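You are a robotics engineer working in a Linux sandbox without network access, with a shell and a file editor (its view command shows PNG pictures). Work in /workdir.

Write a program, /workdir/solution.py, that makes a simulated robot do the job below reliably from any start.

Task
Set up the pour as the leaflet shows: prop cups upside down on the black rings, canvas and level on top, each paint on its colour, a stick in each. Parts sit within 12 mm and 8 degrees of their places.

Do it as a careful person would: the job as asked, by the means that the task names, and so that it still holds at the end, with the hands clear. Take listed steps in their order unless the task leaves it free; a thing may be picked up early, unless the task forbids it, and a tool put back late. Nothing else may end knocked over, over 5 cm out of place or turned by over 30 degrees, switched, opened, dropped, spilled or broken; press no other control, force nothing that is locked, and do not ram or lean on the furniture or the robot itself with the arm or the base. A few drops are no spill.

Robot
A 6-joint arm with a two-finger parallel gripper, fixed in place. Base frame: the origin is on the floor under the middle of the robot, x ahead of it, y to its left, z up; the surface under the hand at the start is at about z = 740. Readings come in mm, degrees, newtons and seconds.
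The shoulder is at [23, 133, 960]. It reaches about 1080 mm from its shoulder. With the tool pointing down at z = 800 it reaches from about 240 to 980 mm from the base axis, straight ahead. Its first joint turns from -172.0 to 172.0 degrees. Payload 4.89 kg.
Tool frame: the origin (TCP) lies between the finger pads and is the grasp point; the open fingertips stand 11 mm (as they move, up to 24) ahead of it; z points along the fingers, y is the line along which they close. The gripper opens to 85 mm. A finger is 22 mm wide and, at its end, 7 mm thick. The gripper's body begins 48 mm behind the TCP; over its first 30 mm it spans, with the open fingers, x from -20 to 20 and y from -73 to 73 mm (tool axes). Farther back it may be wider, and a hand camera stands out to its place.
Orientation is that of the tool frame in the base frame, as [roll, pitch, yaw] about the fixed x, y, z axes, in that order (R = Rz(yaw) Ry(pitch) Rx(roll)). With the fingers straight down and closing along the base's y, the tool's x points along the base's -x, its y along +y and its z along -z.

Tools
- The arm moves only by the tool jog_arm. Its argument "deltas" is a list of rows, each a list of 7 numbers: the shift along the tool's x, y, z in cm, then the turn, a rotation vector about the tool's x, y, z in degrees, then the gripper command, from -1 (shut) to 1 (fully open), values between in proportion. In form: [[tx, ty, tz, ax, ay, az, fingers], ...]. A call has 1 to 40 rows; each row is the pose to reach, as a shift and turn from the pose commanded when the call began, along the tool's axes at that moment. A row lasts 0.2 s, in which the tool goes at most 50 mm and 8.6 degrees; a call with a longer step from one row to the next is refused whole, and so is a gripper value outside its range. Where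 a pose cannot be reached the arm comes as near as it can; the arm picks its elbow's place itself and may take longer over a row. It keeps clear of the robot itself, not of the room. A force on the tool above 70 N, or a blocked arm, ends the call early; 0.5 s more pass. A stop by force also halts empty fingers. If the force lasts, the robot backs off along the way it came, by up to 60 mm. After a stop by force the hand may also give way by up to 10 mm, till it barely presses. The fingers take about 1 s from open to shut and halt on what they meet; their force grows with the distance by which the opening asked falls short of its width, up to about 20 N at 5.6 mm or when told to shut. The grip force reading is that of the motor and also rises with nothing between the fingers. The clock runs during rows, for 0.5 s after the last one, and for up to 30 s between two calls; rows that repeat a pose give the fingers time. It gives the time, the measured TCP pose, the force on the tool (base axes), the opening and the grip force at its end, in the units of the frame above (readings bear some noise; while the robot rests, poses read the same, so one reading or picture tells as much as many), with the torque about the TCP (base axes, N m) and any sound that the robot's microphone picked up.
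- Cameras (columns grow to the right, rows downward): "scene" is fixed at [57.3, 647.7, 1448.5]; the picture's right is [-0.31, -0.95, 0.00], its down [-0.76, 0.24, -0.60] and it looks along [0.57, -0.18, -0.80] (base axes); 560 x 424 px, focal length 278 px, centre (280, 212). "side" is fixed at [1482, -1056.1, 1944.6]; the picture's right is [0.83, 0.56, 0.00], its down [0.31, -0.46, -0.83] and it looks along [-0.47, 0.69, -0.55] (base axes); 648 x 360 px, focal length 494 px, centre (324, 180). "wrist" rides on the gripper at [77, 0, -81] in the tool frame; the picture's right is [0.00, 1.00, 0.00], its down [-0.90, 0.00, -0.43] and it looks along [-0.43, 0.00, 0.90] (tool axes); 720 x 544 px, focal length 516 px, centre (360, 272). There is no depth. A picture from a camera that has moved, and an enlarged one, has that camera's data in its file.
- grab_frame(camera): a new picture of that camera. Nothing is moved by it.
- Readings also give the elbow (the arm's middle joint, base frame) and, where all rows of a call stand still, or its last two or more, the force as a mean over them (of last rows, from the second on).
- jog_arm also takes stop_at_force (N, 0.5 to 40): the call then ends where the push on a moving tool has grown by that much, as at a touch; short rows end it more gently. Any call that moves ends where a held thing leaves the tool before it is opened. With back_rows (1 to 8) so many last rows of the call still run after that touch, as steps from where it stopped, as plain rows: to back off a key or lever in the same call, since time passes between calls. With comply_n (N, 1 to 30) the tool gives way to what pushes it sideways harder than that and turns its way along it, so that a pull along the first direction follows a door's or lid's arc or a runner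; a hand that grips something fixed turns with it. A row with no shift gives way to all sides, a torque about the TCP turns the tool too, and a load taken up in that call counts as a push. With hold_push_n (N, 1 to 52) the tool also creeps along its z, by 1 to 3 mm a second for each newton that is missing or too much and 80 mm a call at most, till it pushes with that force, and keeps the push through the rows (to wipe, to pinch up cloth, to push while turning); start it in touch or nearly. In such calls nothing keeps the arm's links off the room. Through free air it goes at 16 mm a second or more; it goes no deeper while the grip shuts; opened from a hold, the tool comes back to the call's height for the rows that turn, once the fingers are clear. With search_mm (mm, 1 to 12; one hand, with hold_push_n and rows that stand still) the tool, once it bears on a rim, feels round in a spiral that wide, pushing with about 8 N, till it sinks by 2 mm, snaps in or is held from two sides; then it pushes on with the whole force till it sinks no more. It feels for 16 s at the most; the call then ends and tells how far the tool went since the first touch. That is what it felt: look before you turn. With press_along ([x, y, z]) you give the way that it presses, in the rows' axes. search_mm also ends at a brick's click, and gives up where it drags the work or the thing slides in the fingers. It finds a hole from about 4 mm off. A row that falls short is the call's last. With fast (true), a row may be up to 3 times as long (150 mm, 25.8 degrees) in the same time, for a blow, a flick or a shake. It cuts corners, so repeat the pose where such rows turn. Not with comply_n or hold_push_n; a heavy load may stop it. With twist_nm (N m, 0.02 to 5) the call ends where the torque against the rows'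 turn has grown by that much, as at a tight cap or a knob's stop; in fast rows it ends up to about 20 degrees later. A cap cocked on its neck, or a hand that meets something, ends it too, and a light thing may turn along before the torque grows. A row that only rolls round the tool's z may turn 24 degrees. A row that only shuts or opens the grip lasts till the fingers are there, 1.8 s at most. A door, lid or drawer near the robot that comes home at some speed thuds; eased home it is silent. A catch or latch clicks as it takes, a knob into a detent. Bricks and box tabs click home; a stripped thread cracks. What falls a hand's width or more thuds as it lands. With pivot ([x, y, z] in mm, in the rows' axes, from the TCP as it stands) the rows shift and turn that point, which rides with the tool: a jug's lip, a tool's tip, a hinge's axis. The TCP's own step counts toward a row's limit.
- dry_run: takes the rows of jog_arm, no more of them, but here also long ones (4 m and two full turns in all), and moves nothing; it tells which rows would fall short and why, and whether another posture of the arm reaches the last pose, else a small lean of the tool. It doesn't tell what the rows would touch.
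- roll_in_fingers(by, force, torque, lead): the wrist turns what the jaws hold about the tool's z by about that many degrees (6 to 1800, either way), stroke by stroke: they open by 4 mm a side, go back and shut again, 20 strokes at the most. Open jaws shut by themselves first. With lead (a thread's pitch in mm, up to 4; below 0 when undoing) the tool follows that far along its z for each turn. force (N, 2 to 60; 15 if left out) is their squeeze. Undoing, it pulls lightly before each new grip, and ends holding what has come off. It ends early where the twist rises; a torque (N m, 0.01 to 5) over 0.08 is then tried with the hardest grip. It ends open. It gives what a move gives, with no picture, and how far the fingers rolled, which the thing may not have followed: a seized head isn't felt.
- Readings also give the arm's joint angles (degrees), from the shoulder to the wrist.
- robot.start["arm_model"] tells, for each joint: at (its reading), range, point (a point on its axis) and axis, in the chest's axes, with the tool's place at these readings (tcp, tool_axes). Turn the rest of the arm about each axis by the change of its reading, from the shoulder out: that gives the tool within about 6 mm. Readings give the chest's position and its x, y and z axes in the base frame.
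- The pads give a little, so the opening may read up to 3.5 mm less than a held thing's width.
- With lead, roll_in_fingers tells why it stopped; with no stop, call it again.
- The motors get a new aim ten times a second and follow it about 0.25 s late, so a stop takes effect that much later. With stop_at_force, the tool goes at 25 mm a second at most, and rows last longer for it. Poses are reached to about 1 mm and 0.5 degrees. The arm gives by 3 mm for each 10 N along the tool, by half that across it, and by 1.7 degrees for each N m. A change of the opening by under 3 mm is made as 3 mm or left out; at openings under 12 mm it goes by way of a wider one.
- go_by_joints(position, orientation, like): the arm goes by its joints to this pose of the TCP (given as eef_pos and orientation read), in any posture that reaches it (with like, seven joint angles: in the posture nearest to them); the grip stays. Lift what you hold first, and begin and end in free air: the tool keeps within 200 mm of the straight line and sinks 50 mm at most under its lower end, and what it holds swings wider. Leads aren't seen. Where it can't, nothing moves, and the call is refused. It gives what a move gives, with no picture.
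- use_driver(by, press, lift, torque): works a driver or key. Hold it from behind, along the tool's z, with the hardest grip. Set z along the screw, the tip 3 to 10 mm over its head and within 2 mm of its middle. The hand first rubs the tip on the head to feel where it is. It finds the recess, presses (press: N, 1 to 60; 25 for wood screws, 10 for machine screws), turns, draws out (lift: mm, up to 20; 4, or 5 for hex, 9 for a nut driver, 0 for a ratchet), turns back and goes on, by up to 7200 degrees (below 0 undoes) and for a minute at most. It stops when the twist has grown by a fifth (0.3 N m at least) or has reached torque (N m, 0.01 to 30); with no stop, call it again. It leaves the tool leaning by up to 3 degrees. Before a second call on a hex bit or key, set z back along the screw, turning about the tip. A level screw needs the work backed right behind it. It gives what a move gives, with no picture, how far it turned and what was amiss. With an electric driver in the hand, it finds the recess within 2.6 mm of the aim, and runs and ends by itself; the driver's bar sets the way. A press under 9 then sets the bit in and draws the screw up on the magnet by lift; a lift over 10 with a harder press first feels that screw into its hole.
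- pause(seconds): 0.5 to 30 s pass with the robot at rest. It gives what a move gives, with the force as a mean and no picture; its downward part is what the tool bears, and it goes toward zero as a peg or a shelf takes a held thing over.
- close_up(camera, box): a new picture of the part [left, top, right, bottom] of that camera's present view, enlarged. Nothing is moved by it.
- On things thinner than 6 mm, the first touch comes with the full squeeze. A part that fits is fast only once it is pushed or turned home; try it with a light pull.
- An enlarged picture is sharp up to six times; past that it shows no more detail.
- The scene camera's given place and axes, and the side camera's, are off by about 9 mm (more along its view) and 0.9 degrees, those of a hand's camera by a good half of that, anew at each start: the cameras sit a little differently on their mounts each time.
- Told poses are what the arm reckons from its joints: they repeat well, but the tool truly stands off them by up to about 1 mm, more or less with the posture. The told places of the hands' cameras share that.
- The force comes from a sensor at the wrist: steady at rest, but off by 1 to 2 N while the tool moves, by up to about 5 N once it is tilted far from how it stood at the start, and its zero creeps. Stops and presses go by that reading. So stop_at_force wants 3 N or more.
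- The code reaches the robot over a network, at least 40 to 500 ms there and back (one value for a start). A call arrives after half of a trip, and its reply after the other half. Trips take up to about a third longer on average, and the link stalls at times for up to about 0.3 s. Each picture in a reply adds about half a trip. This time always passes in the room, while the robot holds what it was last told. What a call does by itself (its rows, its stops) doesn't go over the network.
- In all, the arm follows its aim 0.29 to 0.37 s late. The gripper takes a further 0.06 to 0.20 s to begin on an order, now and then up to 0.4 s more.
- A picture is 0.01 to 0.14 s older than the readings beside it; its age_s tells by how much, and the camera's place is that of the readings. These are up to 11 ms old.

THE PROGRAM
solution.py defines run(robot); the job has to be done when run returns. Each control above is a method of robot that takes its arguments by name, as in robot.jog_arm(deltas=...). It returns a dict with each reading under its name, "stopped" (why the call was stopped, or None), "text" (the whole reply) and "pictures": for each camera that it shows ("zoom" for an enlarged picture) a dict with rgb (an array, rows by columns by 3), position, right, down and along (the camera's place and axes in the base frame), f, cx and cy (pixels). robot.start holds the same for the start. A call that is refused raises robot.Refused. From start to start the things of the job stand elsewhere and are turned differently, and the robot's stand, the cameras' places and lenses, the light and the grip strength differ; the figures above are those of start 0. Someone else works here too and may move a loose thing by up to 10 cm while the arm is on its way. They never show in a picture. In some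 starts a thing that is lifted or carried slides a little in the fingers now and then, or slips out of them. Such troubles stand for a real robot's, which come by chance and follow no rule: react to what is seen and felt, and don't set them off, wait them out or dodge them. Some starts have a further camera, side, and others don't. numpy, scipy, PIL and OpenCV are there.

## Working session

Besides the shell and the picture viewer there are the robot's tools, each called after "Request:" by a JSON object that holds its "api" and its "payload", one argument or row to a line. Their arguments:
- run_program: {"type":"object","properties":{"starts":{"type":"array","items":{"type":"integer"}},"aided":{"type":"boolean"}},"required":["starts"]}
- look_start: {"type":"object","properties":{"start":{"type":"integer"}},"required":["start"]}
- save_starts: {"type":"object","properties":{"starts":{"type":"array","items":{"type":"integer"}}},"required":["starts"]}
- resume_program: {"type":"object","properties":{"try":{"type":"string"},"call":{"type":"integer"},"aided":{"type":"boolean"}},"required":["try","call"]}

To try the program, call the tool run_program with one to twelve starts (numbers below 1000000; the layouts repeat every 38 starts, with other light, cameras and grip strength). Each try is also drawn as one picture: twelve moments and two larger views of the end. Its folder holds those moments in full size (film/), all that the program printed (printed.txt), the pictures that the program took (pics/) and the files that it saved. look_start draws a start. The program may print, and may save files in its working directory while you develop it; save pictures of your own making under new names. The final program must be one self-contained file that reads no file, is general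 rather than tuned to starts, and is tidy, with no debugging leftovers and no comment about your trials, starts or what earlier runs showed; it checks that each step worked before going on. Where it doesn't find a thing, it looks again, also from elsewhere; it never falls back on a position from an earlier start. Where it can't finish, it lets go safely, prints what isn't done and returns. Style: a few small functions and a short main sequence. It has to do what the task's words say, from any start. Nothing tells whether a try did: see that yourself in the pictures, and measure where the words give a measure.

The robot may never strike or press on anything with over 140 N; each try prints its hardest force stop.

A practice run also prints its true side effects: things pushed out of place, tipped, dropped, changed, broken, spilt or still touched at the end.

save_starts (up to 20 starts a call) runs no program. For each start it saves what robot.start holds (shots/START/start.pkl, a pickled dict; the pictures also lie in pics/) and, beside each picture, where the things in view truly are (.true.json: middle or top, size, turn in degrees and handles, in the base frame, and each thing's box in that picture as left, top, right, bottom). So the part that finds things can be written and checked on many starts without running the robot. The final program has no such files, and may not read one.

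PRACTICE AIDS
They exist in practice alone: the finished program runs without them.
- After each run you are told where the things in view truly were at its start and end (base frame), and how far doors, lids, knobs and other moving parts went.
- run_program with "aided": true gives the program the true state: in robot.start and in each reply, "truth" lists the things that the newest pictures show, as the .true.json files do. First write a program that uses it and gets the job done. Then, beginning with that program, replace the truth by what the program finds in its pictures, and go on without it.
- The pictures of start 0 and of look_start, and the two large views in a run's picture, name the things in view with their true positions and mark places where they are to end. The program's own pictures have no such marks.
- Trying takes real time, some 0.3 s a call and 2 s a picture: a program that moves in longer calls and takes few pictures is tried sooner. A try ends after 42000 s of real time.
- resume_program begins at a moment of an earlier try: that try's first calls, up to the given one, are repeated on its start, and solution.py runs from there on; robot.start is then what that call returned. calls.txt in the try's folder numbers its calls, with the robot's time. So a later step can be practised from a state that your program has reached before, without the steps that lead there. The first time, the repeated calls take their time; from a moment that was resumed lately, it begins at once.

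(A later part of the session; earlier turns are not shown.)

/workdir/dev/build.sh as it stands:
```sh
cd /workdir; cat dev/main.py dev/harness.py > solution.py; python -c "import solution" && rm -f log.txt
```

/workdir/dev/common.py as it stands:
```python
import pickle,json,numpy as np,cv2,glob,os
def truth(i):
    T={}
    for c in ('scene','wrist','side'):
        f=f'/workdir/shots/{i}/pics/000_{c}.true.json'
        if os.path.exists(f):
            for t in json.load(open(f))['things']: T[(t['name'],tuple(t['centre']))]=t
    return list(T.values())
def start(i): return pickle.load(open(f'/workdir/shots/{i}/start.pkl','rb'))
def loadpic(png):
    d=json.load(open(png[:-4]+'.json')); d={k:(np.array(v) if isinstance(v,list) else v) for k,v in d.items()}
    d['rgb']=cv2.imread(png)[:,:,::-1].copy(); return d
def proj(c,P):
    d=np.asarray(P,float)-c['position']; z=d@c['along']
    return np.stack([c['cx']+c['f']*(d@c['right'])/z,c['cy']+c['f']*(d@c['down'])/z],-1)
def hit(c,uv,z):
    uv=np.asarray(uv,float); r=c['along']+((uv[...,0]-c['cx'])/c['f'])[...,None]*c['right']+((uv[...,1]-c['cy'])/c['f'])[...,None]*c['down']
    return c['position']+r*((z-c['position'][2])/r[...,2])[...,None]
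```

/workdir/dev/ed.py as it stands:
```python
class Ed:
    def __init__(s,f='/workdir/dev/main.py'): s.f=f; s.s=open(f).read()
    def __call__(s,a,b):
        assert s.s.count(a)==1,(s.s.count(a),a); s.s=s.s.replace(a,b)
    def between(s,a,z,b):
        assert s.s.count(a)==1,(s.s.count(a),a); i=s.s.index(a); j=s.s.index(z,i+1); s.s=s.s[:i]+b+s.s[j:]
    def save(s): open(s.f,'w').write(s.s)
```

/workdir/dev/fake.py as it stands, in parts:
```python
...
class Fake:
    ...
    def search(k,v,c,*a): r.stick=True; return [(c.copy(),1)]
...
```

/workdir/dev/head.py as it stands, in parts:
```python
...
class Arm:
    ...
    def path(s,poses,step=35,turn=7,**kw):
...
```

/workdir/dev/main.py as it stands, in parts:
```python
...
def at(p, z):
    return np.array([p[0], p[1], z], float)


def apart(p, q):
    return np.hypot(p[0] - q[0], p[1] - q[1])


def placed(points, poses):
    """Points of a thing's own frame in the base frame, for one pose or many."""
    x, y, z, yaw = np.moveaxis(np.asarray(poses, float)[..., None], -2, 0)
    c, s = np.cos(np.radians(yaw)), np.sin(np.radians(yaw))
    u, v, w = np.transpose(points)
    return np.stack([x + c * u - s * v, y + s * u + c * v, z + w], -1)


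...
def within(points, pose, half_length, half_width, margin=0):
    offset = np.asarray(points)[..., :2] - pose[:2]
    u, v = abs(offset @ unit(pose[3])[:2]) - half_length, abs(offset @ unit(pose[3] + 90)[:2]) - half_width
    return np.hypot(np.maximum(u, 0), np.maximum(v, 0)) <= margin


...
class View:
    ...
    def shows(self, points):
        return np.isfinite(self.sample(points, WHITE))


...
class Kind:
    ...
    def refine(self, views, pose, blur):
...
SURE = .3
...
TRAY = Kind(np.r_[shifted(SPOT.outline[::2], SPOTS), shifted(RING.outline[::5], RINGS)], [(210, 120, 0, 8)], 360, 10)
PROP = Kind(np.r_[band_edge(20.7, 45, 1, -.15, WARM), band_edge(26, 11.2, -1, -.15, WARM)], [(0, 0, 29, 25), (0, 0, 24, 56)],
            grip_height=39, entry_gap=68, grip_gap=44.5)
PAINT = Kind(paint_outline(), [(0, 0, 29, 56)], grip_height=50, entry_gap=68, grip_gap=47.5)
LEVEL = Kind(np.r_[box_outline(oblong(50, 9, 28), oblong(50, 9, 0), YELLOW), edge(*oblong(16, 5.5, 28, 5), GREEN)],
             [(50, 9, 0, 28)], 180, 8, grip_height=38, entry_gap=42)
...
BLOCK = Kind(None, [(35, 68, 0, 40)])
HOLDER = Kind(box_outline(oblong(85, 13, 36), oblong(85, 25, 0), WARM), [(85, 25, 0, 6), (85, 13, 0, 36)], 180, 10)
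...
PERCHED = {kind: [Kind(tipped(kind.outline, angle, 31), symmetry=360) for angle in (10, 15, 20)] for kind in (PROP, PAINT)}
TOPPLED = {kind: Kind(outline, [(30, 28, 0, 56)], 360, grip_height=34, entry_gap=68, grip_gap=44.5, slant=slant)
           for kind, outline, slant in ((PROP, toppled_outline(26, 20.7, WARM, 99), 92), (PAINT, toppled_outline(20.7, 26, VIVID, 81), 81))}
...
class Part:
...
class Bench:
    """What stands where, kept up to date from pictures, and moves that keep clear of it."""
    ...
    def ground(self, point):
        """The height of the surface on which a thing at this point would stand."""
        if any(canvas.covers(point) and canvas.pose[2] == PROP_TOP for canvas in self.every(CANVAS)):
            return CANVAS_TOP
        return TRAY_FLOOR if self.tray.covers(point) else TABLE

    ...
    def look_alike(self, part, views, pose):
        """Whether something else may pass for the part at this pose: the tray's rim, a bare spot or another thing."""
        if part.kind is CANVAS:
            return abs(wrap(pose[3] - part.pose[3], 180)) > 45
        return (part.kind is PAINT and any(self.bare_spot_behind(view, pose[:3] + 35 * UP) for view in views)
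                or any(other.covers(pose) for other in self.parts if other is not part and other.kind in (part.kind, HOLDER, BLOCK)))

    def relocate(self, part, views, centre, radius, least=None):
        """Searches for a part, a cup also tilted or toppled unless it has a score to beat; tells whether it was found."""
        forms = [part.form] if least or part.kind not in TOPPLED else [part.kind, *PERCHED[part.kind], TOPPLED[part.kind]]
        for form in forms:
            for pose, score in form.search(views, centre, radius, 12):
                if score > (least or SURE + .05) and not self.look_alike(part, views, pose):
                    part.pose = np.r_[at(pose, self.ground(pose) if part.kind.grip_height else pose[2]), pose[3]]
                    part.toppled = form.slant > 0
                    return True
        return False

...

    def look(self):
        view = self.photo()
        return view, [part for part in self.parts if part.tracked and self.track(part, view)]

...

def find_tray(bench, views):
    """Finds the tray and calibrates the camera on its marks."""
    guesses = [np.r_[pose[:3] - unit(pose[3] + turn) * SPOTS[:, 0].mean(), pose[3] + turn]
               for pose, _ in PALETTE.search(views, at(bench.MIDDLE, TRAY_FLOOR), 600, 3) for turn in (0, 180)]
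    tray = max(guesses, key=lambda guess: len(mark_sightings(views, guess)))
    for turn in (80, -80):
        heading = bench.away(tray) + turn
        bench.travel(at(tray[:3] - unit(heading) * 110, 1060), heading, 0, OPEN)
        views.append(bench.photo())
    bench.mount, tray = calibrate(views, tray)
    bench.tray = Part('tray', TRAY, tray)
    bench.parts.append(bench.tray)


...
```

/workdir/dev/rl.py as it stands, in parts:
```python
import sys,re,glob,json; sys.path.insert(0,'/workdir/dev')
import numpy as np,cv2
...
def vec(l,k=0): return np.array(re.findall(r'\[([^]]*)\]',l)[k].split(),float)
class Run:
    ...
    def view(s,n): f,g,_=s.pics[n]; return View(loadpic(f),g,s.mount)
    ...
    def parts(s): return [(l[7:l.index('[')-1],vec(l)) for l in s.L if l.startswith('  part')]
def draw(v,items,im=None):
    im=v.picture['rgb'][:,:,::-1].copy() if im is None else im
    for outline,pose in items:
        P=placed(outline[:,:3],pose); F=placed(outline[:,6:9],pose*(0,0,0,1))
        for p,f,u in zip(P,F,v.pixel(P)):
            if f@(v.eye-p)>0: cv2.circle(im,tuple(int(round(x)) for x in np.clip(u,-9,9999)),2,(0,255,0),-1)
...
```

```bash
cd /workdir && grep -l ' truth ' runs/*/log.txt | tr '\n' ' '; cat > dev/forms.py <<'EOF'
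import sys,pickle; sys.path.insert(0,'/workdir/dev')
from rl import *
def truths(R):
    out={}; n=None
    for l in R.L:
        if ' PIC ' in l: n=int(l.split()[0]); out[n]=[]
        elif l.startswith('      truth'):
            out[n].append((l[12:l.index('[')-1],vec(l),float(l[l.index(']')+1:].split()[0]) if 'None' not in l[l.index(']')+1:].split()[0] else 0))
    return out
rows=[]
for name in sys.argv[2:]:
    R=Run(name); T=truths(R); tray=[p for n,p in R.parts() if n=='tray'][0]
    for n,(f,g,l) in R.pics.items():
        if 'sweep' in l or 'find_tray' in l: continue
        v=None
        for nm,c,yaw in T.get(n,[]):
            if 'cup' not in nm: continue
            k=PROP if 'prop' in nm else PAINT
            v=v or R.view(n)
            on=within(c,tray,210,120); z=744 if on else 740
            top=c[2]-z<26
            pose=np.r_[c[:2],z,0]
            if v.shows(placed(k.outline[:,:3],pose)).mean()<.7: continue
            if not top and (n*7+len(rows))%4: 
                rows.append(None); continue
            res=[]
            for form in [k,*PERCHED[k],TOPPLED[k]]:
                p,s=form.search([v],pose,24,4)[0]; res.append((s,apart(p,c)))
            rows.append((name,n,k is PROP,top,c,np.linalg.norm(v.eye-c),res))
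pickle.dump([r for r in rows if r],open(sys.argv[1],'wb'))
EOF
(OMP_NUM_THREADS=1 timeout 560 python dev/forms.py /tmp/f1.pkl 034_start0 034_start1 034_start2 & OMP_NUM_THREADS=1 timeout 560 python dev/forms.py /tmp/f2.pkl 034_start4 034_start5 034_start7; wait); ls -la /tmp/f?.pkl
```

```text
runs/016_start3/log.txt runs/017_start3/log.txt runs/028_start125/log.txt runs/028_start126/log.txt runs/028_start127/log.txt runs/028_start128/log.txt runs/028_start129/log.txt runs/028_start130/log.txt runs/029_start125/log.txt runs/029_start126/log.txt runs/029_start128/log.txt runs/029_start130/log.txt runs/031_start125/log.txt runs/031_start128/log.txt runs/031_start130/log.txt runs/031_start134/log.txt runs/031_start137/log.txt runs/031_start142/log.txt runs/034_start0/log.txt runs/034_start1/log.txt runs/034_start2/log.txt runs/034_start4/log.txt runs/034_start5/log.txt runs/034_start7/log.txt -rw-r--r-- 1 agent agent 19895 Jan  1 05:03 /tmp/f1.pkl
-rw-r--r-- 1 agent agent 14642 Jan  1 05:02 /tmp/f2.pkl
```

```bash
cd /workdir && cat > /tmp/an.py <<'EOF'
import pickle,numpy as np
R=pickle.load(open('/tmp/f1.pkl','rb'))+pickle.load(open('/tmp/f2.pkl','rb'))
for prop in (True,False):
  for top in (False,True):
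    S=[r for r in R if r[2]==prop and r[3]==top]
    a=np.array([[r[6][0][0],max(x[0] for x in r[6][1:4]),r[6][4][0]] for r in S])
    print('prop' if prop else 'paint','toppled' if top else 'standing',len(S))
    for j,nm in enumerate(('upright','perched','toppled')): print('   ',nm,np.round(np.percentile(a[:,j],[0,5,25,50,75,95,100]),2))
    print('    top-max(other)',np.round(np.percentile(a[:,2]-a[:,:2].max(1),[0,5,25,50,75,95,100]),2))
    for r,x in zip(S,a):
        d=x[2]-x[:2].max()
        if (top and d<.08) or (not top and d>-.08): print('        ',r[0],r[1],r[4],'dist %.0f'%r[5],np.round(x,2),'err %.0f'%r[6][4][1])
EOF
python /tmp/an.py
```

```text
prop standing 46
    upright [0.   0.1  0.38 0.49 0.56 0.6  0.62]
    perched [0.   0.13 0.28 0.3  0.33 0.36 0.48]
    toppled [0.   0.12 0.23 0.27 0.3  0.35 0.38]
    top-max(other) [-0.33 -0.29 -0.25 -0.21 -0.08  0.02  0.04]
         034_start0 188 [527. 426. 772.] dist 410 [0. 0. 0.] err 24
         034_start0 208 [437. 360. 772.] dist 413 [0.16 0.15 0.2 ] err 3
         034_start1 147 [424. 517. 772.] dist 353 [0.19 0.17 0.21] err 5
         034_start1 167 [424. 517. 772.] dist 397 [0.17 0.17 0.19] err 5
         034_start2 150 [502. 453. 772.] dist 391 [0. 0. 0.] err 24
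         034_start2 173 [385. 568. 772.] dist 430 [0.08 0.13 0.09] err 25
         034_start4 193 [357. 485. 772.] dist 350 [0.21 0.18 0.22] err 5
         034_start4 213 [357. 485. 772.] dist 395 [0.19 0.16 0.2 ] err 5
         034_start5 110 [271. 514. 772.] dist 366 [0.37 0.3  0.3 ] err 11
         034_start5 132 [271. 514. 772.] dist 345 [0.23 0.21 0.23] err 4
         034_start5 152 [271. 514. 772.] dist 390 [0.19 0.18 0.22] err 4
         034_start7 87 [408. 591. 772.] dist 263 [0.19 0.29 0.23] err 6
prop toppled 12
    upright [0.06 0.07 0.1  0.11 0.14 0.15 0.15]
    perched [0.15 0.15 0.17 0.21 0.24 0.28 0.29]
    toppled [0.51 0.51 0.54 0.64 0.66 0.67 0.68]
    top-max(other) [0.31 0.31 0.34 0.37 0.46 0.52 0.52]
paint standing 21
    upright [0.24 0.26 0.39 0.52 0.57 0.58 0.6 ]
    perched [0.37 0.4  0.52 0.56 0.57 0.59 0.64]
    toppled [0.12 0.12 0.22 0.33 0.39 0.46 0.55]
    top-max(other) [-0.46 -0.46 -0.34 -0.24 -0.18  0.05  0.18]
         034_start1 291 [657. 411. 770.] dist 166 [0.36 0.37 0.55] err 6
         034_start2 230 [639. 264. 770.] dist 160 [0.24 0.4  0.4 ] err 15
         034_start2 236 [639. 264. 770.] dist 154 [0.28 0.41 0.46] err 2
         034_start2 249 [643. 275. 771.] dist 158 [0.26 0.41 0.43] err 4
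paint toppled 39
    upright [0.13 0.17 0.24 0.29 0.32 0.35 0.35]
    perched [0.24 0.25 0.31 0.34 0.37 0.39 0.41]
    toppled [0.24 0.33 0.51 0.63 0.66 0.68 0.68]
    top-max(other) [-0.08  0.03  0.16  0.27  0.3   0.33  0.35]
         034_start0 251 [536. 224. 767.] dist 178 [0.33 0.37 0.41] err 4
         034_start0 254 [536. 224. 767.] dist 170 [0.2  0.28 0.33] err 2
         034_start0 349 [711. 108. 763.] dist 170 [0.26 0.32 0.24] err 20
         034_start1 190 [702. 420. 763.] dist 156 [0.19 0.26 0.33] err 2
         034_start2 292 [534. 269. 767.] dist 150 [0.27 0.37 0.33] err 15
         034_start4 308 [712. 183. 763.] dist 153 [0.17 0.31 0.38] err 0
```

```bash
cd /workdir && sed -i 's/%4: /%2: /' dev/forms.py && (OMP_NUM_THREADS=1 timeout 560 python dev/forms.py /tmp/f3.pkl 028_start125 028_start126 028_start127 028_start128 028_start129 028_start130 029_start125 029_start126 & OMP_NUM_THREADS=1 timeout 560 python dev/forms.py /tmp/f4.pkl 029_start128 029_start130 031_start125 031_start128 031_start130 031_start134 031_start137 031_start142; wait); cat > /tmp/an.py <<'EOF'
import pickle,numpy as np
R=sum((pickle.load(open('/tmp/f%d.pkl'%i,'rb')) for i in (1,2,3,4)),[])
for prop in (True,False):
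    S=[r for r in R if r[2]==prop and not r[3]]
    a=np.array([[r[6][0][0],max(x[0] for x in r[6][1:4]),r[6][4][0],r[6][0][1],max(r[6][1:4])[1]] for r in S])
    print('prop' if prop else 'paint',len(S))
    for j,nm in enumerate(('upright','perched','toppled','err up','err perch')): print('   ',nm,np.round(np.percentile(a[:,j],[0,5,25,50,75,95,100]),2))
    for r,x in zip(S,a):
        if max(x[1:3])>.35 and (x[2]>x[0] or x[1]>x[0]+.08): print('        ',r[0],r[1],r[4],'dist %.0f'%r[5],np.round(x,2))
EOF
python /tmp/an.py
```

```text
prop 222
    upright [0.   0.   0.21 0.49 0.55 0.6  0.64]
    perched [0.   0.   0.18 0.3  0.34 0.4  0.53]
    toppled [0.   0.   0.22 0.28 0.31 0.34 0.38]
    err up [ 0.07  0.31  0.69  1.15  1.72 24.   36.7 ]
    err perch [ 0.17  1.02  3.29  5.94  9.15 30.84 36.3 ]
paint 502
    upright [0.24 0.43 0.52 0.55 0.58 0.62 0.64]
    perched [0.25 0.44 0.52 0.56 0.59 0.65 0.67]
    toppled [0.02 0.2  0.26 0.29 0.34 0.39 0.55]
    err up [0.04 0.25 0.58 0.87 1.3  2.19 8.12]
    err perch [ 1.54  3.    3.72  4.55  5.84  9.35 33.26]
         034_start0 232 [489. 291. 772.] dist 173 [0.39 0.52 0.22 1.81 7.79]
         034_start0 274 [930. 258. 768.] dist 174 [0.48 0.58 0.22 2.53 7.73]
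         034_start1 291 [657. 411. 770.] dist 166 [ 0.36  0.37  0.55  4.99 10.47]
         034_start2 230 [639. 264. 770.] dist 160 [0.24 0.4  0.4  7.73 6.19]
         034_start2 236 [639. 264. 770.] dist 154 [0.28 0.41 0.46 3.88 2.66]
         034_start2 249 [643. 275. 771.] dist 158 [0.26 0.41 0.43 0.83 4.23]
         034_start2 350 [579. 114. 768.] dist 153 [0.36 0.56 0.38 3.71 4.03]
         034_start4 345 [590. 246. 772.] dist 318 [0.52 0.64 0.4  1.14 3.13]
         028_start125 96 [522. 423. 772.] dist 327 [0.53 0.62 0.24 0.66 3.17]
         028_start125 114 [522. 422. 772.] dist 337 [0.55 0.63 0.23 0.88 3.39]
         028_start125 132 [581. 368. 772.] dist 335 [0.53 0.65 0.4  0.6  3.67]
         028_start125 148 [581. 368. 772.] dist 335 [0.53 0.64 0.35 0.39 3.93]
         028_start125 150 [651. 443. 772.] dist 333 [0.52 0.65 0.36 0.66 4.41]
         028_start125 168 [593. 499. 772.] dist 330 [0.56 0.65 0.24 1.1  4.4 ]
         028_start126 37 [536. 322. 772.] dist 164 [0.43 0.55 0.26 1.03 7.91]
         028_start126 96 [536. 322. 772.] dist 328 [0.53 0.62 0.23 1.13 4.28]
         028_start126 110 [536. 322. 772.] dist 281 [0.46 0.58 0.23 1.1  4.13]
         028_start126 114 [595. 268. 772.] dist 330 [0.47 0.65 0.37 1.09 4.06]
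         028_start126 132 [595. 268. 772.] dist 336 [0.53 0.65 0.34 1.1  3.93]
         028_start126 168 [595. 268. 772.] dist 348 [0.49 0.58 0.37 1.16 6.94]
         028_start127 155 [312. 518. 772.] dist 316 [0.57 0.66 0.37 1.44 3.01]
         028_start128 115 [419. 553. 772.] dist 324 [0.51 0.63 0.24 0.52 3.67]
         028_start128 133 [419. 553. 772.] dist 321 [0.55 0.64 0.24 0.21 3.75]
         028_start129 96 [364. 524. 772.] dist 324 [0.56 0.64 0.37 0.87 3.03]
         028_start129 114 [495. 511. 772.] dist 335 [0.49 0.61 0.27 1.16 5.4 ]
         028_start129 130 [406. 456. 772.] dist 330 [0.53 0.63 0.29 0.55 3.02]
         028_start129 132 [406. 456. 772.] dist 328 [0.47 0.57 0.3  1.83 6.32]
         028_start129 132 [495. 511. 772.] dist 352 [0.5  0.59 0.27 1.34 9.56]
         028_start130 37 [397. 345. 772.] dist 158 [0.41 0.53 0.23 0.63 6.39]
         028_start130 96 [397. 345. 772.] dist 320 [0.52 0.62 0.23 0.61 4.  ]
         028_start130 110 [397. 345. 772.] dist 279 [0.5  0.6  0.23 0.99 5.92]
         028_start130 114 [461. 427. 772.] dist 321 [0.55 0.64 0.25 1.11 4.55]
         028_start130 114 [397. 345. 772.] dist 310 [0.46 0.54 0.07 0.6  3.71]
         028_start130 128 [460. 295. 772.] dist 296 [0.44 0.57 0.28 0.92 8.08]
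         028_start130 130 [460. 295. 772.] dist 345 [ 0.34  0.48  0.31  0.76 11.52]
         028_start130 148 [397. 345. 772.] dist 332 [0.44 0.6  0.26 0.87 4.19]
         028_start130 150 [397. 345. 772.] dist 326 [0.49 0.57 0.23 0.62 3.  ]
         028_start130 167 [460. 295. 772.] dist 318 [0.46 0.54 0.37 1.21 5.17]
         028_start130 169 [460. 295. 772.] dist 341 [0.41 0.52 0.37 1.34 8.51]
         029_start125 59 [523. 424. 772.] dist 158 [0.5  0.61 0.19 0.92 3.55]
         029_start125 114 [593. 498. 772.] dist 157 [0.5  0.59 0.23 0.34 6.27]
         029_start125 116 [523. 424. 772.] dist 328 [0.53 0.63 0.24 1.13 2.71]
         029_start125 139 [523. 424. 772.] dist 349 [ 0.47  0.57  0.27  0.85 11.29]
         029_start125 177 [523. 424. 772.] dist 349 [ 0.48  0.59  0.28  0.98 11.57]
         029_start125 218 [593. 498. 772.] dist 341 [0.36 0.59 0.29 2.73 9.33]
         029_start125 220 [593. 498. 772.] dist 335 [0.55 0.63 0.3  0.61 4.62]
         029_start125 220 [523. 424. 772.] dist 350 [ 0.47  0.58  0.26  0.71 11.02]
         029_start125 268 [593. 498. 772.] dist 340 [0.34 0.6  0.26 2.22 8.72]
         029_start125 270 [523. 424. 772.] dist 349 [ 0.48  0.58  0.28  0.81 11.23]
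         029_start125 322 [653. 443. 772.] dist 336 [0.55 0.63 0.41 0.6  3.4 ]
         029_start125 322 [582. 368. 772.] dist 335 [0.53 0.62 0.39 0.96 3.69]
         029_start126 37 [535. 321. 772.] dist 163 [0.41 0.56 0.22 1.33 7.93]
         029_start126 56 [595. 268. 772.] dist 164 [0.44 0.56 0.32 0.98 7.11]
         029_start126 96 [535. 321. 772.] dist 327 [0.53 0.63 0.22 1.59 4.74]
         029_start126 117 [535. 321. 772.] dist 330 [0.47 0.6  0.22 1.24 3.89]
         029_start126 156 [535. 320. 772.] dist 336 [0.45 0.59 0.22 1.13 4.26]
         029_start126 209 [665. 346. 772.] dist 235 [0.53 0.62 0.31 1.24 4.66]
         029_start126 230 [605. 398. 772.] dist 354 [ 0.49  0.59  0.3   1.   10.68]
         029_start126 232 [605. 398. 772.] dist 324 [0.52 0.6  0.21 0.87 4.1 ]
         029_start126 232 [535. 320. 772.] dist 338 [0.36 0.51 0.24 8.12 8.46]
         029_start128 196 [288. 552. 772.] dist 326 [0.51 0.62 0.37 0.15 3.62]
         029_start128 234 [288. 552. 772.] dist 326 [0.52 0.61 0.34 0.17 6.09]
         029_start128 240 [288. 552. 772.] dist 326 [0.52 0.62 0.35 0.21 4.25]
         029_start128 283 [288. 552. 772.] dist 326 [0.52 0.6  0.34 0.54 6.16]
         029_start130 119 [524. 377. 772.] dist 327 [0.56 0.66 0.37 0.62 3.11]
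         029_start130 119 [460. 296. 772.] dist 333 [0.34 0.42 0.42 7.95 6.38]
         031_start125 266 [581. 367. 772.] dist 328 [0.55 0.65 0.41 0.61 3.85]
         031_start125 302 [522. 423. 772.] dist 236 [0.45 0.57 0.24 1.25 2.71]
         031_start125 323 [580. 368. 772.] dist 337 [0.47 0.6  0.32 0.78 4.13]
         031_start128 287 [289. 550. 772.] dist 317 [0.57 0.66 0.38 0.95 3.58]
         031_start130 192 [397. 344. 772.] dist 157 [0.25 0.54 0.23 7.99 3.97]
         031_start130 251 [460. 296. 772.] dist 322 [0.55 0.65 0.38 0.17 3.95]
         031_start130 320 [397. 344. 772.] dist 227 [0.48 0.6  0.22 1.17 4.18]
         031_start130 356 [524. 378. 772.] dist 215 [0.49 0.57 0.4  1.32 7.69]
         031_start130 360 [397. 344. 772.] dist 320 [0.54 0.64 0.23 1.37 6.46]
         031_start130 361 [455. 294. 772.] dist 320 [0.51 0.62 0.35 1.67 5.01]
         031_start134 259 [509. 336. 772.] dist 324 [0.53 0.64 0.4  1.36 4.51]
         031_start134 376 [538. 464. 772.] dist 218 [0.52 0.6  0.22 1.61 5.59]
         031_start134 394 [538. 464. 772.] dist 233 [0.47 0.6  0.25 1.76 5.4 ]
         031_start134 398 [458. 398. 772.] dist 325 [0.5  0.64 0.24 2.21 4.33]
         031_start134 399 [458. 398. 772.] dist 325 [0.5  0.63 0.25 2.17 4.29]
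         031_start137 249 [539. 336. 772.] dist 326 [0.56 0.66 0.23 2.09 2.29]
         031_start137 272 [668. 347. 772.] dist 325 [0.55 0.65 0.3  1.29 6.41]
         031_start137 272 [595. 277. 772.] dist 336 [0.45 0.44 0.46 2.   3.71]
         031_start137 315 [595. 277. 772.] dist 322 [0.55 0.65 0.37 1.87 2.76]
         031_start137 317 [595. 277. 772.] dist 331 [0.48 0.62 0.37 1.73 4.03]
         031_start137 332 [595. 277. 772.] dist 328 [0.44 0.59 0.34 1.77 4.27]
```

```bash
cd /workdir && cp dev/main.py dev/main_v034.py && cat > /tmp/e.py <<'EOF'
import sys; sys.path.insert(0,'/workdir/dev')
from ed import Ed
rep=Ed()
rep.between('''    def relocate(self, part''','''    def look(self):''','''    def sight(self, part, forms, views, centre, radius, seen):
        """Adopts the best match for a part in these forms, if it clearly beats the score so far; returns the score."""
        found = [(score, form, pose) for form in forms for pose, score in form.search(views, centre, radius, 12)]
        for score, form, pose in sorted(found, key=lambda triple: -triple[0]):
            if score > max(SURE + .05, seen + .1) and not self.look_alike(part, views, pose):
                part.pose = np.r_[at(pose, self.ground(pose) if part.kind.grip_height else pose[2]), pose[3]]
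                part.toppled = form.slant > 0
                return score
        return seen

    def relocate(self, part, views, centre, radius, seen=0):
        """Searches for a part, a cup that does not clearly stand also toppled or tilted; tells whether it is seen."""
        seen = self.sight(part, [part.kind], views, centre, radius, seen)
        if part.kind in TOPPLED and seen < SURE + .15:
            seen = self.sight(part, [TOPPLED[part.kind]] + ([] if seen else PERCHED[part.kind]), views, centre, radius, seen)
        return seen > 0

    def track(self, part, view):
        """Updates the pose of a part that the view should show; tells whether it was seen."""
        if view.shows(placed(part.form.outline[:, :3], part.pose)).mean() < .7:
            return False
        pose, score = part.form.refine([view], part.pose, 4)
        if score < SURE:
            return self.relocate(part, [view], part.pose, 130)
        part.pose = pose
        return self.relocate(part, [view], pose, 130, score)

''')
rep("other.kind in (part.kind, HOLDER, BLOCK)))","other.kind in (part.kind, LEVEL, HOLDER, BLOCK)))")
rep.save()
EOF
python /tmp/e.py; cat > dev/trk.py <<'EOF'
import sys,pickle,time; sys.path.insert(0,'/workdir/dev')
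from rl import *
def truths(R):
    out={}; n=None
    for l in R.L:
        if ' PIC ' in l: n=int(l.split()[0]); out[n]=[]
        elif l.startswith('      truth'):
            w=l[l.index(']')+1:].split()[0]
            out[n].append((l[12:l.index('[')-1],vec(l),0 if 'None' in w else float(w)))
    return out
from collections import Counter
C=Counter()
for name in sys.argv[1:]:
    R=Run(name); T=truths(R); P=R.parts(); tray=[p for n,p in P if n=='tray'][0]
    for n,(f,g,l) in R.pics.items():
        if 'sweep' in l or 'find_tray' in l: continue
        b=Bench.__new__(Bench); b.tray=Part('tray',TRAY,tray); b.parts=[b.tray]
        for nm,p in P:
            if nm=='block': b.parts.append(Part(nm,BLOCK,p))
        cups=[]; covered=False
        for nm,c,yaw in T.get(n,[]):
            z=744 if within(c,tray,210,120) else 740
            if 'cup' in nm:
                p=Part(nm,PROP if 'prop' in nm else PAINT,np.r_[c[:2],z,0]); cups.append((p,c,c[2]-z<26)); b.parts.append(p)
            elif 'level' in nm: b.parts.append(Part(nm,LEVEL,np.r_[c[:2],c[2]-14,yaw]))
            elif 'holder' in nm: b.parts.append(Part(nm,HOLDER,np.r_[c[:2],740,yaw]))
            elif 'canvas' in nm: covered=c[2]>800
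        v=R.view(n)
        for p,c,top in cups:
            if covered and p.kind is PROP: continue
            if v.shows(placed(p.kind.outline[:,:3],p.pose)).mean()<.7: continue
            keep=p.pose.copy(); ok=b.track(p,v); e=apart(p.pose,c)
            res='unseen' if not ok else ('T' if p.toppled else 'U')+('' if e<6 else ' off' if e<15 else ' far')
            C[('prop' if p.kind is PROP else 'paint','toppled' if top else 'standing',res)]+=1
            if res not in (('T',) if top else ('U','unseen')): print(name,n,p.name,c,'toppled' if top else 'standing',res,'%.0f'%e,p.pose,l.split()[2])
            p.pose=keep; p.toppled=False
for k in sorted(C): print(k,C[k])
EOF
(OMP_NUM_THREADS=1 timeout 560 python dev/trk.py 034_start0 034_start1 034_start2 028_start125 028_start126 028_start127 028_start128 028_start129 028_start130 029_start125 029_start126 > /tmp/a.txt 2>&1 & OMP_NUM_THREADS=1 timeout 560 python dev/trk.py 034_start4 034_start5 034_start7 029_start128 029_start130 031_start125 031_start128 031_start130 031_start134 031_start137 031_start142 > /tmp/b.txt 2>&1; wait); cat /tmp/a.txt /tmp/b.txt
```

```text
034_start0 208 empty prop cup [428. 558. 772.] standing T far 122 [474.2 445.4 744.  209.7] misplaced/inspect/look
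034_start0 208 empty prop cup [437. 360. 772.] standing T far 93 [474.2 445.4 744.  209.7] misplaced/inspect/look
034_start0 208 empty prop cup [527. 426. 772.] standing T far 56 [474.2 445.4 744.  209.7] misplaced/inspect/look
034_start0 251 teal banded cup [536. 224. 767.] toppled U off 6 [533.7 218.  744.    0. ] put/put/hover/look
034_start1 190 purple banded cup [702. 420. 763.] toppled unseen 0 [702. 420. 740.   0.] put/put/hover/look
034_start1 288 pink banded cup [657. 411. 770.] standing T off 10 [658.4 401.4 740.   77.3] put/put/hover/look
034_start1 291 pink banded cup [657. 411. 770.] standing T 6 [657.  405.1 740.   88.1] put/put/hover/look
034_start1 294 pink banded cup [657. 411. 770.] standing T 6 [657.4 405.3 740.   89. ] put/put/hover/look
034_start2 173 empty prop cup [421. 372. 772.] standing T far 95 [448.3 463.  744.  217.8] misplaced/inspect/look
034_start2 173 empty prop cup [385. 568. 772.] standing T far 123 [448.2 462.9 744.  218.1] misplaced/inspect/look
034_start2 173 empty prop cup [502. 453. 772.] standing T far 55 [448.3 463.  744.  217.8] misplaced/inspect/look
034_start2 230 teal banded cup [639. 264. 770.] standing T 0 [639.1 264.5 740.   16.5] put/put/hover/look
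034_start2 236 teal banded cup [639. 264. 770.] standing T 1 [638.8 264.6 740.   16. ] put/put/hover/look
034_start2 249 teal banded cup [643. 275. 771.] standing T 4 [640.3 272.1 740.   32.6] put/put/hover/look
034_start2 273 teal banded cup [642. 276. 772.] standing U far 23 [626. 293. 744.   0.] put/put/hover/look
034_start2 292 teal banded cup [534. 269. 767.] toppled U far 37 [556.9 240.3 744.  129. ] put/put/hover/look
029_start126 232 purple banded cup [535. 320. 772.] standing U off 8 [535.5 312.1 744.    0. ] add_stick/add_stick/find_fallen_stick/find_fallen_stick/inspect/look
('paint', 'standing', 'T') 5
('paint', 'standing', 'T off') 1
('paint', 'standing', 'U') 575
('paint', 'standing', 'U far') 1
('paint', 'standing', 'U off') 1
('paint', 'toppled', 'T') 23
('paint', 'toppled', 'U far') 1
('paint', 'toppled', 'U off') 1
('paint', 'toppled', 'unseen') 1
('prop', 'standing', 'T far') 6
('prop', 'standing', 'U') 73
('prop', 'standing', 'unseen') 19
('prop', 'toppled', 'T') 6
034_start4 213 empty prop cup [440. 563. 772.] standing T far 58 [446.6 504.9 744.  234.7] misplaced/inspect/look
034_start4 213 empty prop cup [357. 485. 772.] standing T far 92 [446.5 505.1 744.  234.4] misplaced/inspect/look
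034_start4 213 empty prop cup [469. 362. 772.] standing T far 95 [495.9 453.1 744.  212.3] misplaced/inspect/look
034_start5 152 empty prop cup [351. 594. 772.] standing T far 125 [415.2 486.8 744.  217.5] misplaced/inspect/look
034_start5 152 empty prop cup [271. 514. 772.] standing T far 95 [362.6 538.1 744.  233.4] misplaced/inspect/look
034_start5 152 empty prop cup [468. 477. 772.] standing T far 122 [362.7 538.2 744.  233. ] misplaced/inspect/look
034_start7 87 empty prop cup [453. 710. 770.] standing T off 12 [444.7 718.4 740.  155. ] put/put/hover/seek/inspect/look
034_start7 114 empty prop cup [453. 710. 770.] standing T far 30 [427.7 725.5 740.  337. ] put/put/hover/seek/inspect/look
034_start7 117 empty prop cup [453. 710. 770.] standing T 5 [449.3 714.  740.  142.4] put/put/hover/look
034_start7 120 empty prop cup [453. 710. 770.] standing T 3 [455.8 708.8 740.  141.8] put/put/hover/look
031_start125 188 empty prop cup [415. 677. 772.] standing T far 122 [475.3 571.5 744.  217.6] misplaced/inspect/look
031_start125 188 empty prop cup [456. 480. 772.] standing T far 93 [474.8 571.2 744.  216.8] misplaced/inspect/look
031_start125 188 empty prop cup [535. 561. 772.] standing T far 60 [476.3 571.8 744.  221. ] misplaced/inspect/look
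031_start130 173 empty prop cup [195. 497. 772.] standing T far 96 [284.  532.4 744.  238.6] misplaced/inspect/look
031_start130 173 empty prop cup [265. 587. 772.] standing T far 58 [283.9 532.4 744.  238.7] misplaced/inspect/look
031_start130 173 empty prop cup [395. 484. 772.] standing T far 121 [283.9 532.4 744.  238.7] misplaced/inspect/look
031_start130 358 empty prop cup [195. 497. 772.] standing T far 96 [283.9 532.  744.  240.1] look_over/look_over/misplaced/inspect/look
031_start130 358 empty prop cup [265. 587. 772.] standing T far 58 [283.9 532.  744.  240.1] look_over/look_over/misplaced/inspect/look
031_start130 358 empty prop cup [395. 484. 772.] standing T far 121 [283.9 532.1 744.  240. ] look_over/look_over/misplaced/inspect/look
031_start134 173 empty prop cup [380. 661. 772.] standing T far 120 [429.5 552.1 744.  214.1] misplaced/inspect/look
031_start134 173 empty prop cup [398. 461. 772.] standing T far 97 [429.7 552.2 744.  214.3] misplaced/inspect/look
031_start134 173 empty prop cup [487. 533. 772.] standing T far 60 [429.7 552.2 744.  214.3] misplaced/inspect/look
031_start134 396 empty prop cup [380. 661. 772.] standing T far 119 [428.9 552.2 744.  210.3] look_over/look_over/misplaced/inspect/look
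031_start134 396 empty prop cup [487. 533. 772.] standing T far 62 [428.2 552.  744.  208.9] look_over/look_over/misplaced/inspect/look
031_start137 171 empty prop cup [358. 517. 772.] standing T far 90 [445.  538.1 744.  234.5] misplaced/inspect/look
031_start137 171 empty prop cup [441. 594. 772.] standing T far 56 [445.  538.1 744.  234.7] misplaced/inspect/look
031_start137 171 empty prop cup [557. 474. 772.] standing T far 129 [445.  538.  744.  234.6] misplaced/inspect/look
031_start137 272 purple banded cup [539. 336. 772.] standing U off 8 [535.6 328.7 744.    0. ] add_stick/add_stick/find_fallen_stick/find_fallen_stick/inspect/look
('paint', 'standing', 'U') 437
('paint', 'standing', 'U off') 1
('paint', 'standing', 'unseen') 2
('paint', 'toppled', 'T') 13
('prop', 'standing', 'T') 2
('prop', 'standing', 'T far') 24
('prop', 'standing', 'T off') 1
('prop', 'standing', 'U') 245
('prop', 'standing', 'unseen') 57
('prop', 'toppled', 'T') 6
```

```bash
cd /workdir && cat dev/gripsum.py; python dev/gripsum.py 036 | cut -c1-170 | head -70; python dev/gripsum.py 037 | cut -c1-170 | head -70
```

```text
import sys,glob,json,numpy as np
D={}
for f in sorted(sum([glob.glob('/workdir/runs/%s*/log.txt'%a) for a in sys.argv[1:]],[])):
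    for l in open(f):
        n,left,cr,o=json.loads(l); D.setdefault(n,[]).append((left,cr,np.ptp(np.array(o)[:,0])>1,np.ptp(np.array(o)[1:,0])>1,*o[-1],np.array(o)[:,1].max()>8))
for n,v in sorted(D.items()):
    v=np.array(v,float); print('%-22s n %3d left %.2f unsteady %.2f late %.2f any %.2f hard %.2f cracks %d  gap %.1f force %.1f low %.1f'%(n,len(v),v[:,0].mean(),v[:,2].mean(),v[:,3].mean(),v[:,[0,2]].max(1).mean(),v[:,6].mean(),v[:,1].sum(),*np.median(v[:,4:6],0),np.percentile(v[:,5],3)))
768 direct 48          n 168 left 0.19 unsteady 0.04 late 0.01 any 0.20 hard 0.01 cracks 0  gap 48.4 force 1.8 low 1.0
768 direct 49          n 134 left 0.01 unsteady 0.00 late 0.00 any 0.01 hard 0.00 cracks 0  gap 49.6 force 1.6 low 0.0
779 direct 44.5        n 151 left 0.29 unsteady 0.07 late 0.01 any 0.30 hard 0.01 cracks 0  gap 45.1 force 1.9 low 1.1
779 direct 45.5        n 149 left 0.12 unsteady 0.05 late 0.01 any 0.13 hard 0.03 cracks 0  gap 46.0 force 1.6 low 0.1
779 lean16 direct 45.5 n 142 left 0.28 unsteady 0.04 late 0.00 any 0.28 hard 0.01 cracks 0  gap 46.0 force 1.6 low 0.9
779 ramp 44.5          n 154 left 0.13 unsteady 0.01 late 0.00 any 0.13 hard 0.00 cracks 0  gap 45.2 force 1.9 low 1.0
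779 ramp 45.5          n 180 left 0.05 unsteady 0.01 late 0.00 any 0.05 hard 0.00 cracks 0  gap 46.0 force 1.5 low 0.0
779 two 45             n 173 left 0.20 unsteady 0.02 late 0.00 any 0.20 hard 0.00 cracks 0  gap 45.6 force 1.8 low 1.0
786 direct 43.5        n 152 left 0.11 unsteady 0.01 late 0.01 any 0.12 hard 0.00 cracks 0  gap 44.0 force 1.6 low 0.2
paint L0 ramp 47.5     n 102 left 0.19 unsteady 0.11 late 0.05 any 0.22 hard 0.02 cracks 1  gap 48.3 force 1.9 low 0.8
paint L0 ramp 48.5     n  82 left 0.12 unsteady 0.11 late 0.07 any 0.15 hard 0.05 cracks 0  gap 49.5 force 1.4 low 0.2
paint L0 ramp 49.5     n  78 left 0.26 unsteady 0.21 late 0.05 any 0.29 hard 0.03 cracks 0  gap 50.2 force 1.4 low 0.4
paint L0 ramp 50.5     n  98 left 0.12 unsteady 0.09 late 0.06 any 0.12 hard 0.01 cracks 0  gap 50.6 force 0.8 low 0.0
paint L32 ramp 47.5    n  72 left 0.25 unsteady 0.11 late 0.07 any 0.28 hard 0.04 cracks 0  gap 48.4 force 1.9 low 0.4
paint L32 ramp 48.5    n  88 left 0.18 unsteady 0.17 late 0.11 any 0.23 hard 0.07 cracks 0  gap 49.6 force 1.6 low 0.4
paint L32 ramp 49.5    n  80 left 0.17 unsteady 0.11 late 0.03 any 0.17 hard 0.00 cracks 0  gap 50.2 force 1.4 low 0.1
prop L0 ramp 45.0      n  86 left 0.15 unsteady 0.15 late 0.08 any 0.19 hard 0.01 cracks 0  gap 45.6 force 1.7 low 0.1
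prop L0 ramp 45.5      n  68 left 0.19 unsteady 0.12 late 0.06 any 0.19 hard 0.01 cracks 0  gap 46.0 force 1.6 low 0.0
prop L0 ramp 46.0      n  83 left 0.14 unsteady 0.08 late 0.04 any 0.14 hard 0.01 cracks 0  gap 46.4 force 1.0 low 0.0
prop L32 ramp 44.5     n  77 left 0.36 unsteady 0.35 late 0.13 any 0.49 hard 0.09 cracks 0  gap 45.1 force 0.9 low 0.1
prop L32 ramp 45.5     n  79 left 0.25 unsteady 0.19 late 0.04 any 0.28 hard 0.03 cracks 0  gap 46.0 force 1.1 low 0.2
prop L32 ramp 46.5     n  87 left 0.08 unsteady 0.06 late 0.01 any 0.09 hard 0.01 cracks 0  gap 46.8 force 0.9 low 0.0
```

```bash
cd /workdir && cat > /tmp/e.py <<'EOF'
import sys; sys.path.insert(0,'/workdir/dev')
from ed import Ed
rep=Ed()
rep("grip_height=39, entry_gap=68, grip_gap=44.5","grip_height=39, entry_gap=68, grip_gap=45")
rep("grip_height=50, entry_gap=68, grip_gap=47.5","grip_height=50, entry_gap=68, grip_gap=48")
rep("entry_gap=68, grip_gap=44.5, slant=slant","entry_gap=68, grip_gap=45, slant=slant")
rep.save()
EOF
python /tmp/e.py; bash dev/build.sh; cat dev/sum.py
```

```text
import sys,re,glob
for d in sorted(glob.glob('/workdir/runs/%s*'%sys.argv[1]),key=lambda d:int(d.split('start')[1])):
    L=open(d+'/log.txt').read().split('\n'); out=[]; n=0
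    pr=open(d+'/printed.txt').read().strip()
    takes=sum('take/grip' in l and 'jog' in l for l in L)
    low=[]
    for l in L:
        m=re.match(r'(\d+) ',l)
        if m: n=int(m.group(1))
        if 'HEARD' in l: out.append('%d %s %s'%(n,l.split()[3],l.split('HEARD:')[1]))
        elif 'JUMP' in l: out.append('%d'%n+' '.join(re.sub(r'\[.*\]','',l).split()[1:-1]).join((' ','')))
        elif 'REFUSED' in l: out.append(l[:150])
        elif 'PIC' in l and 'seek' in l: out.append('%d seek'%n)
        elif 'STOP' in l and not (re.search(r' (put/move|stand_stick|carry_canvas/move|put/set_down\S*) ',l) and "row's line" in l) and 'grip' not in l.split()[3]: out.append('%d STOP %s %s'%(n,l.split()[3],re.search(r'g[\d.]+/[\d.]+',l).group(0)))
        m=re.search(r'saw (\w+).* s([\d.]+)',l)
        if m and float(m.group(2))<.38: low.append('%d:%s%s'%(n,m.group(1)[:3],m.group(2)[1:]))
    print(d.split('/')[-1],'n',n,'takes',takes,'' if pr=='The pour is set up.' else pr[-200:],'|','; '.join(out[:14]),('| low '+' '.join(low[:6])) if low else '')
```

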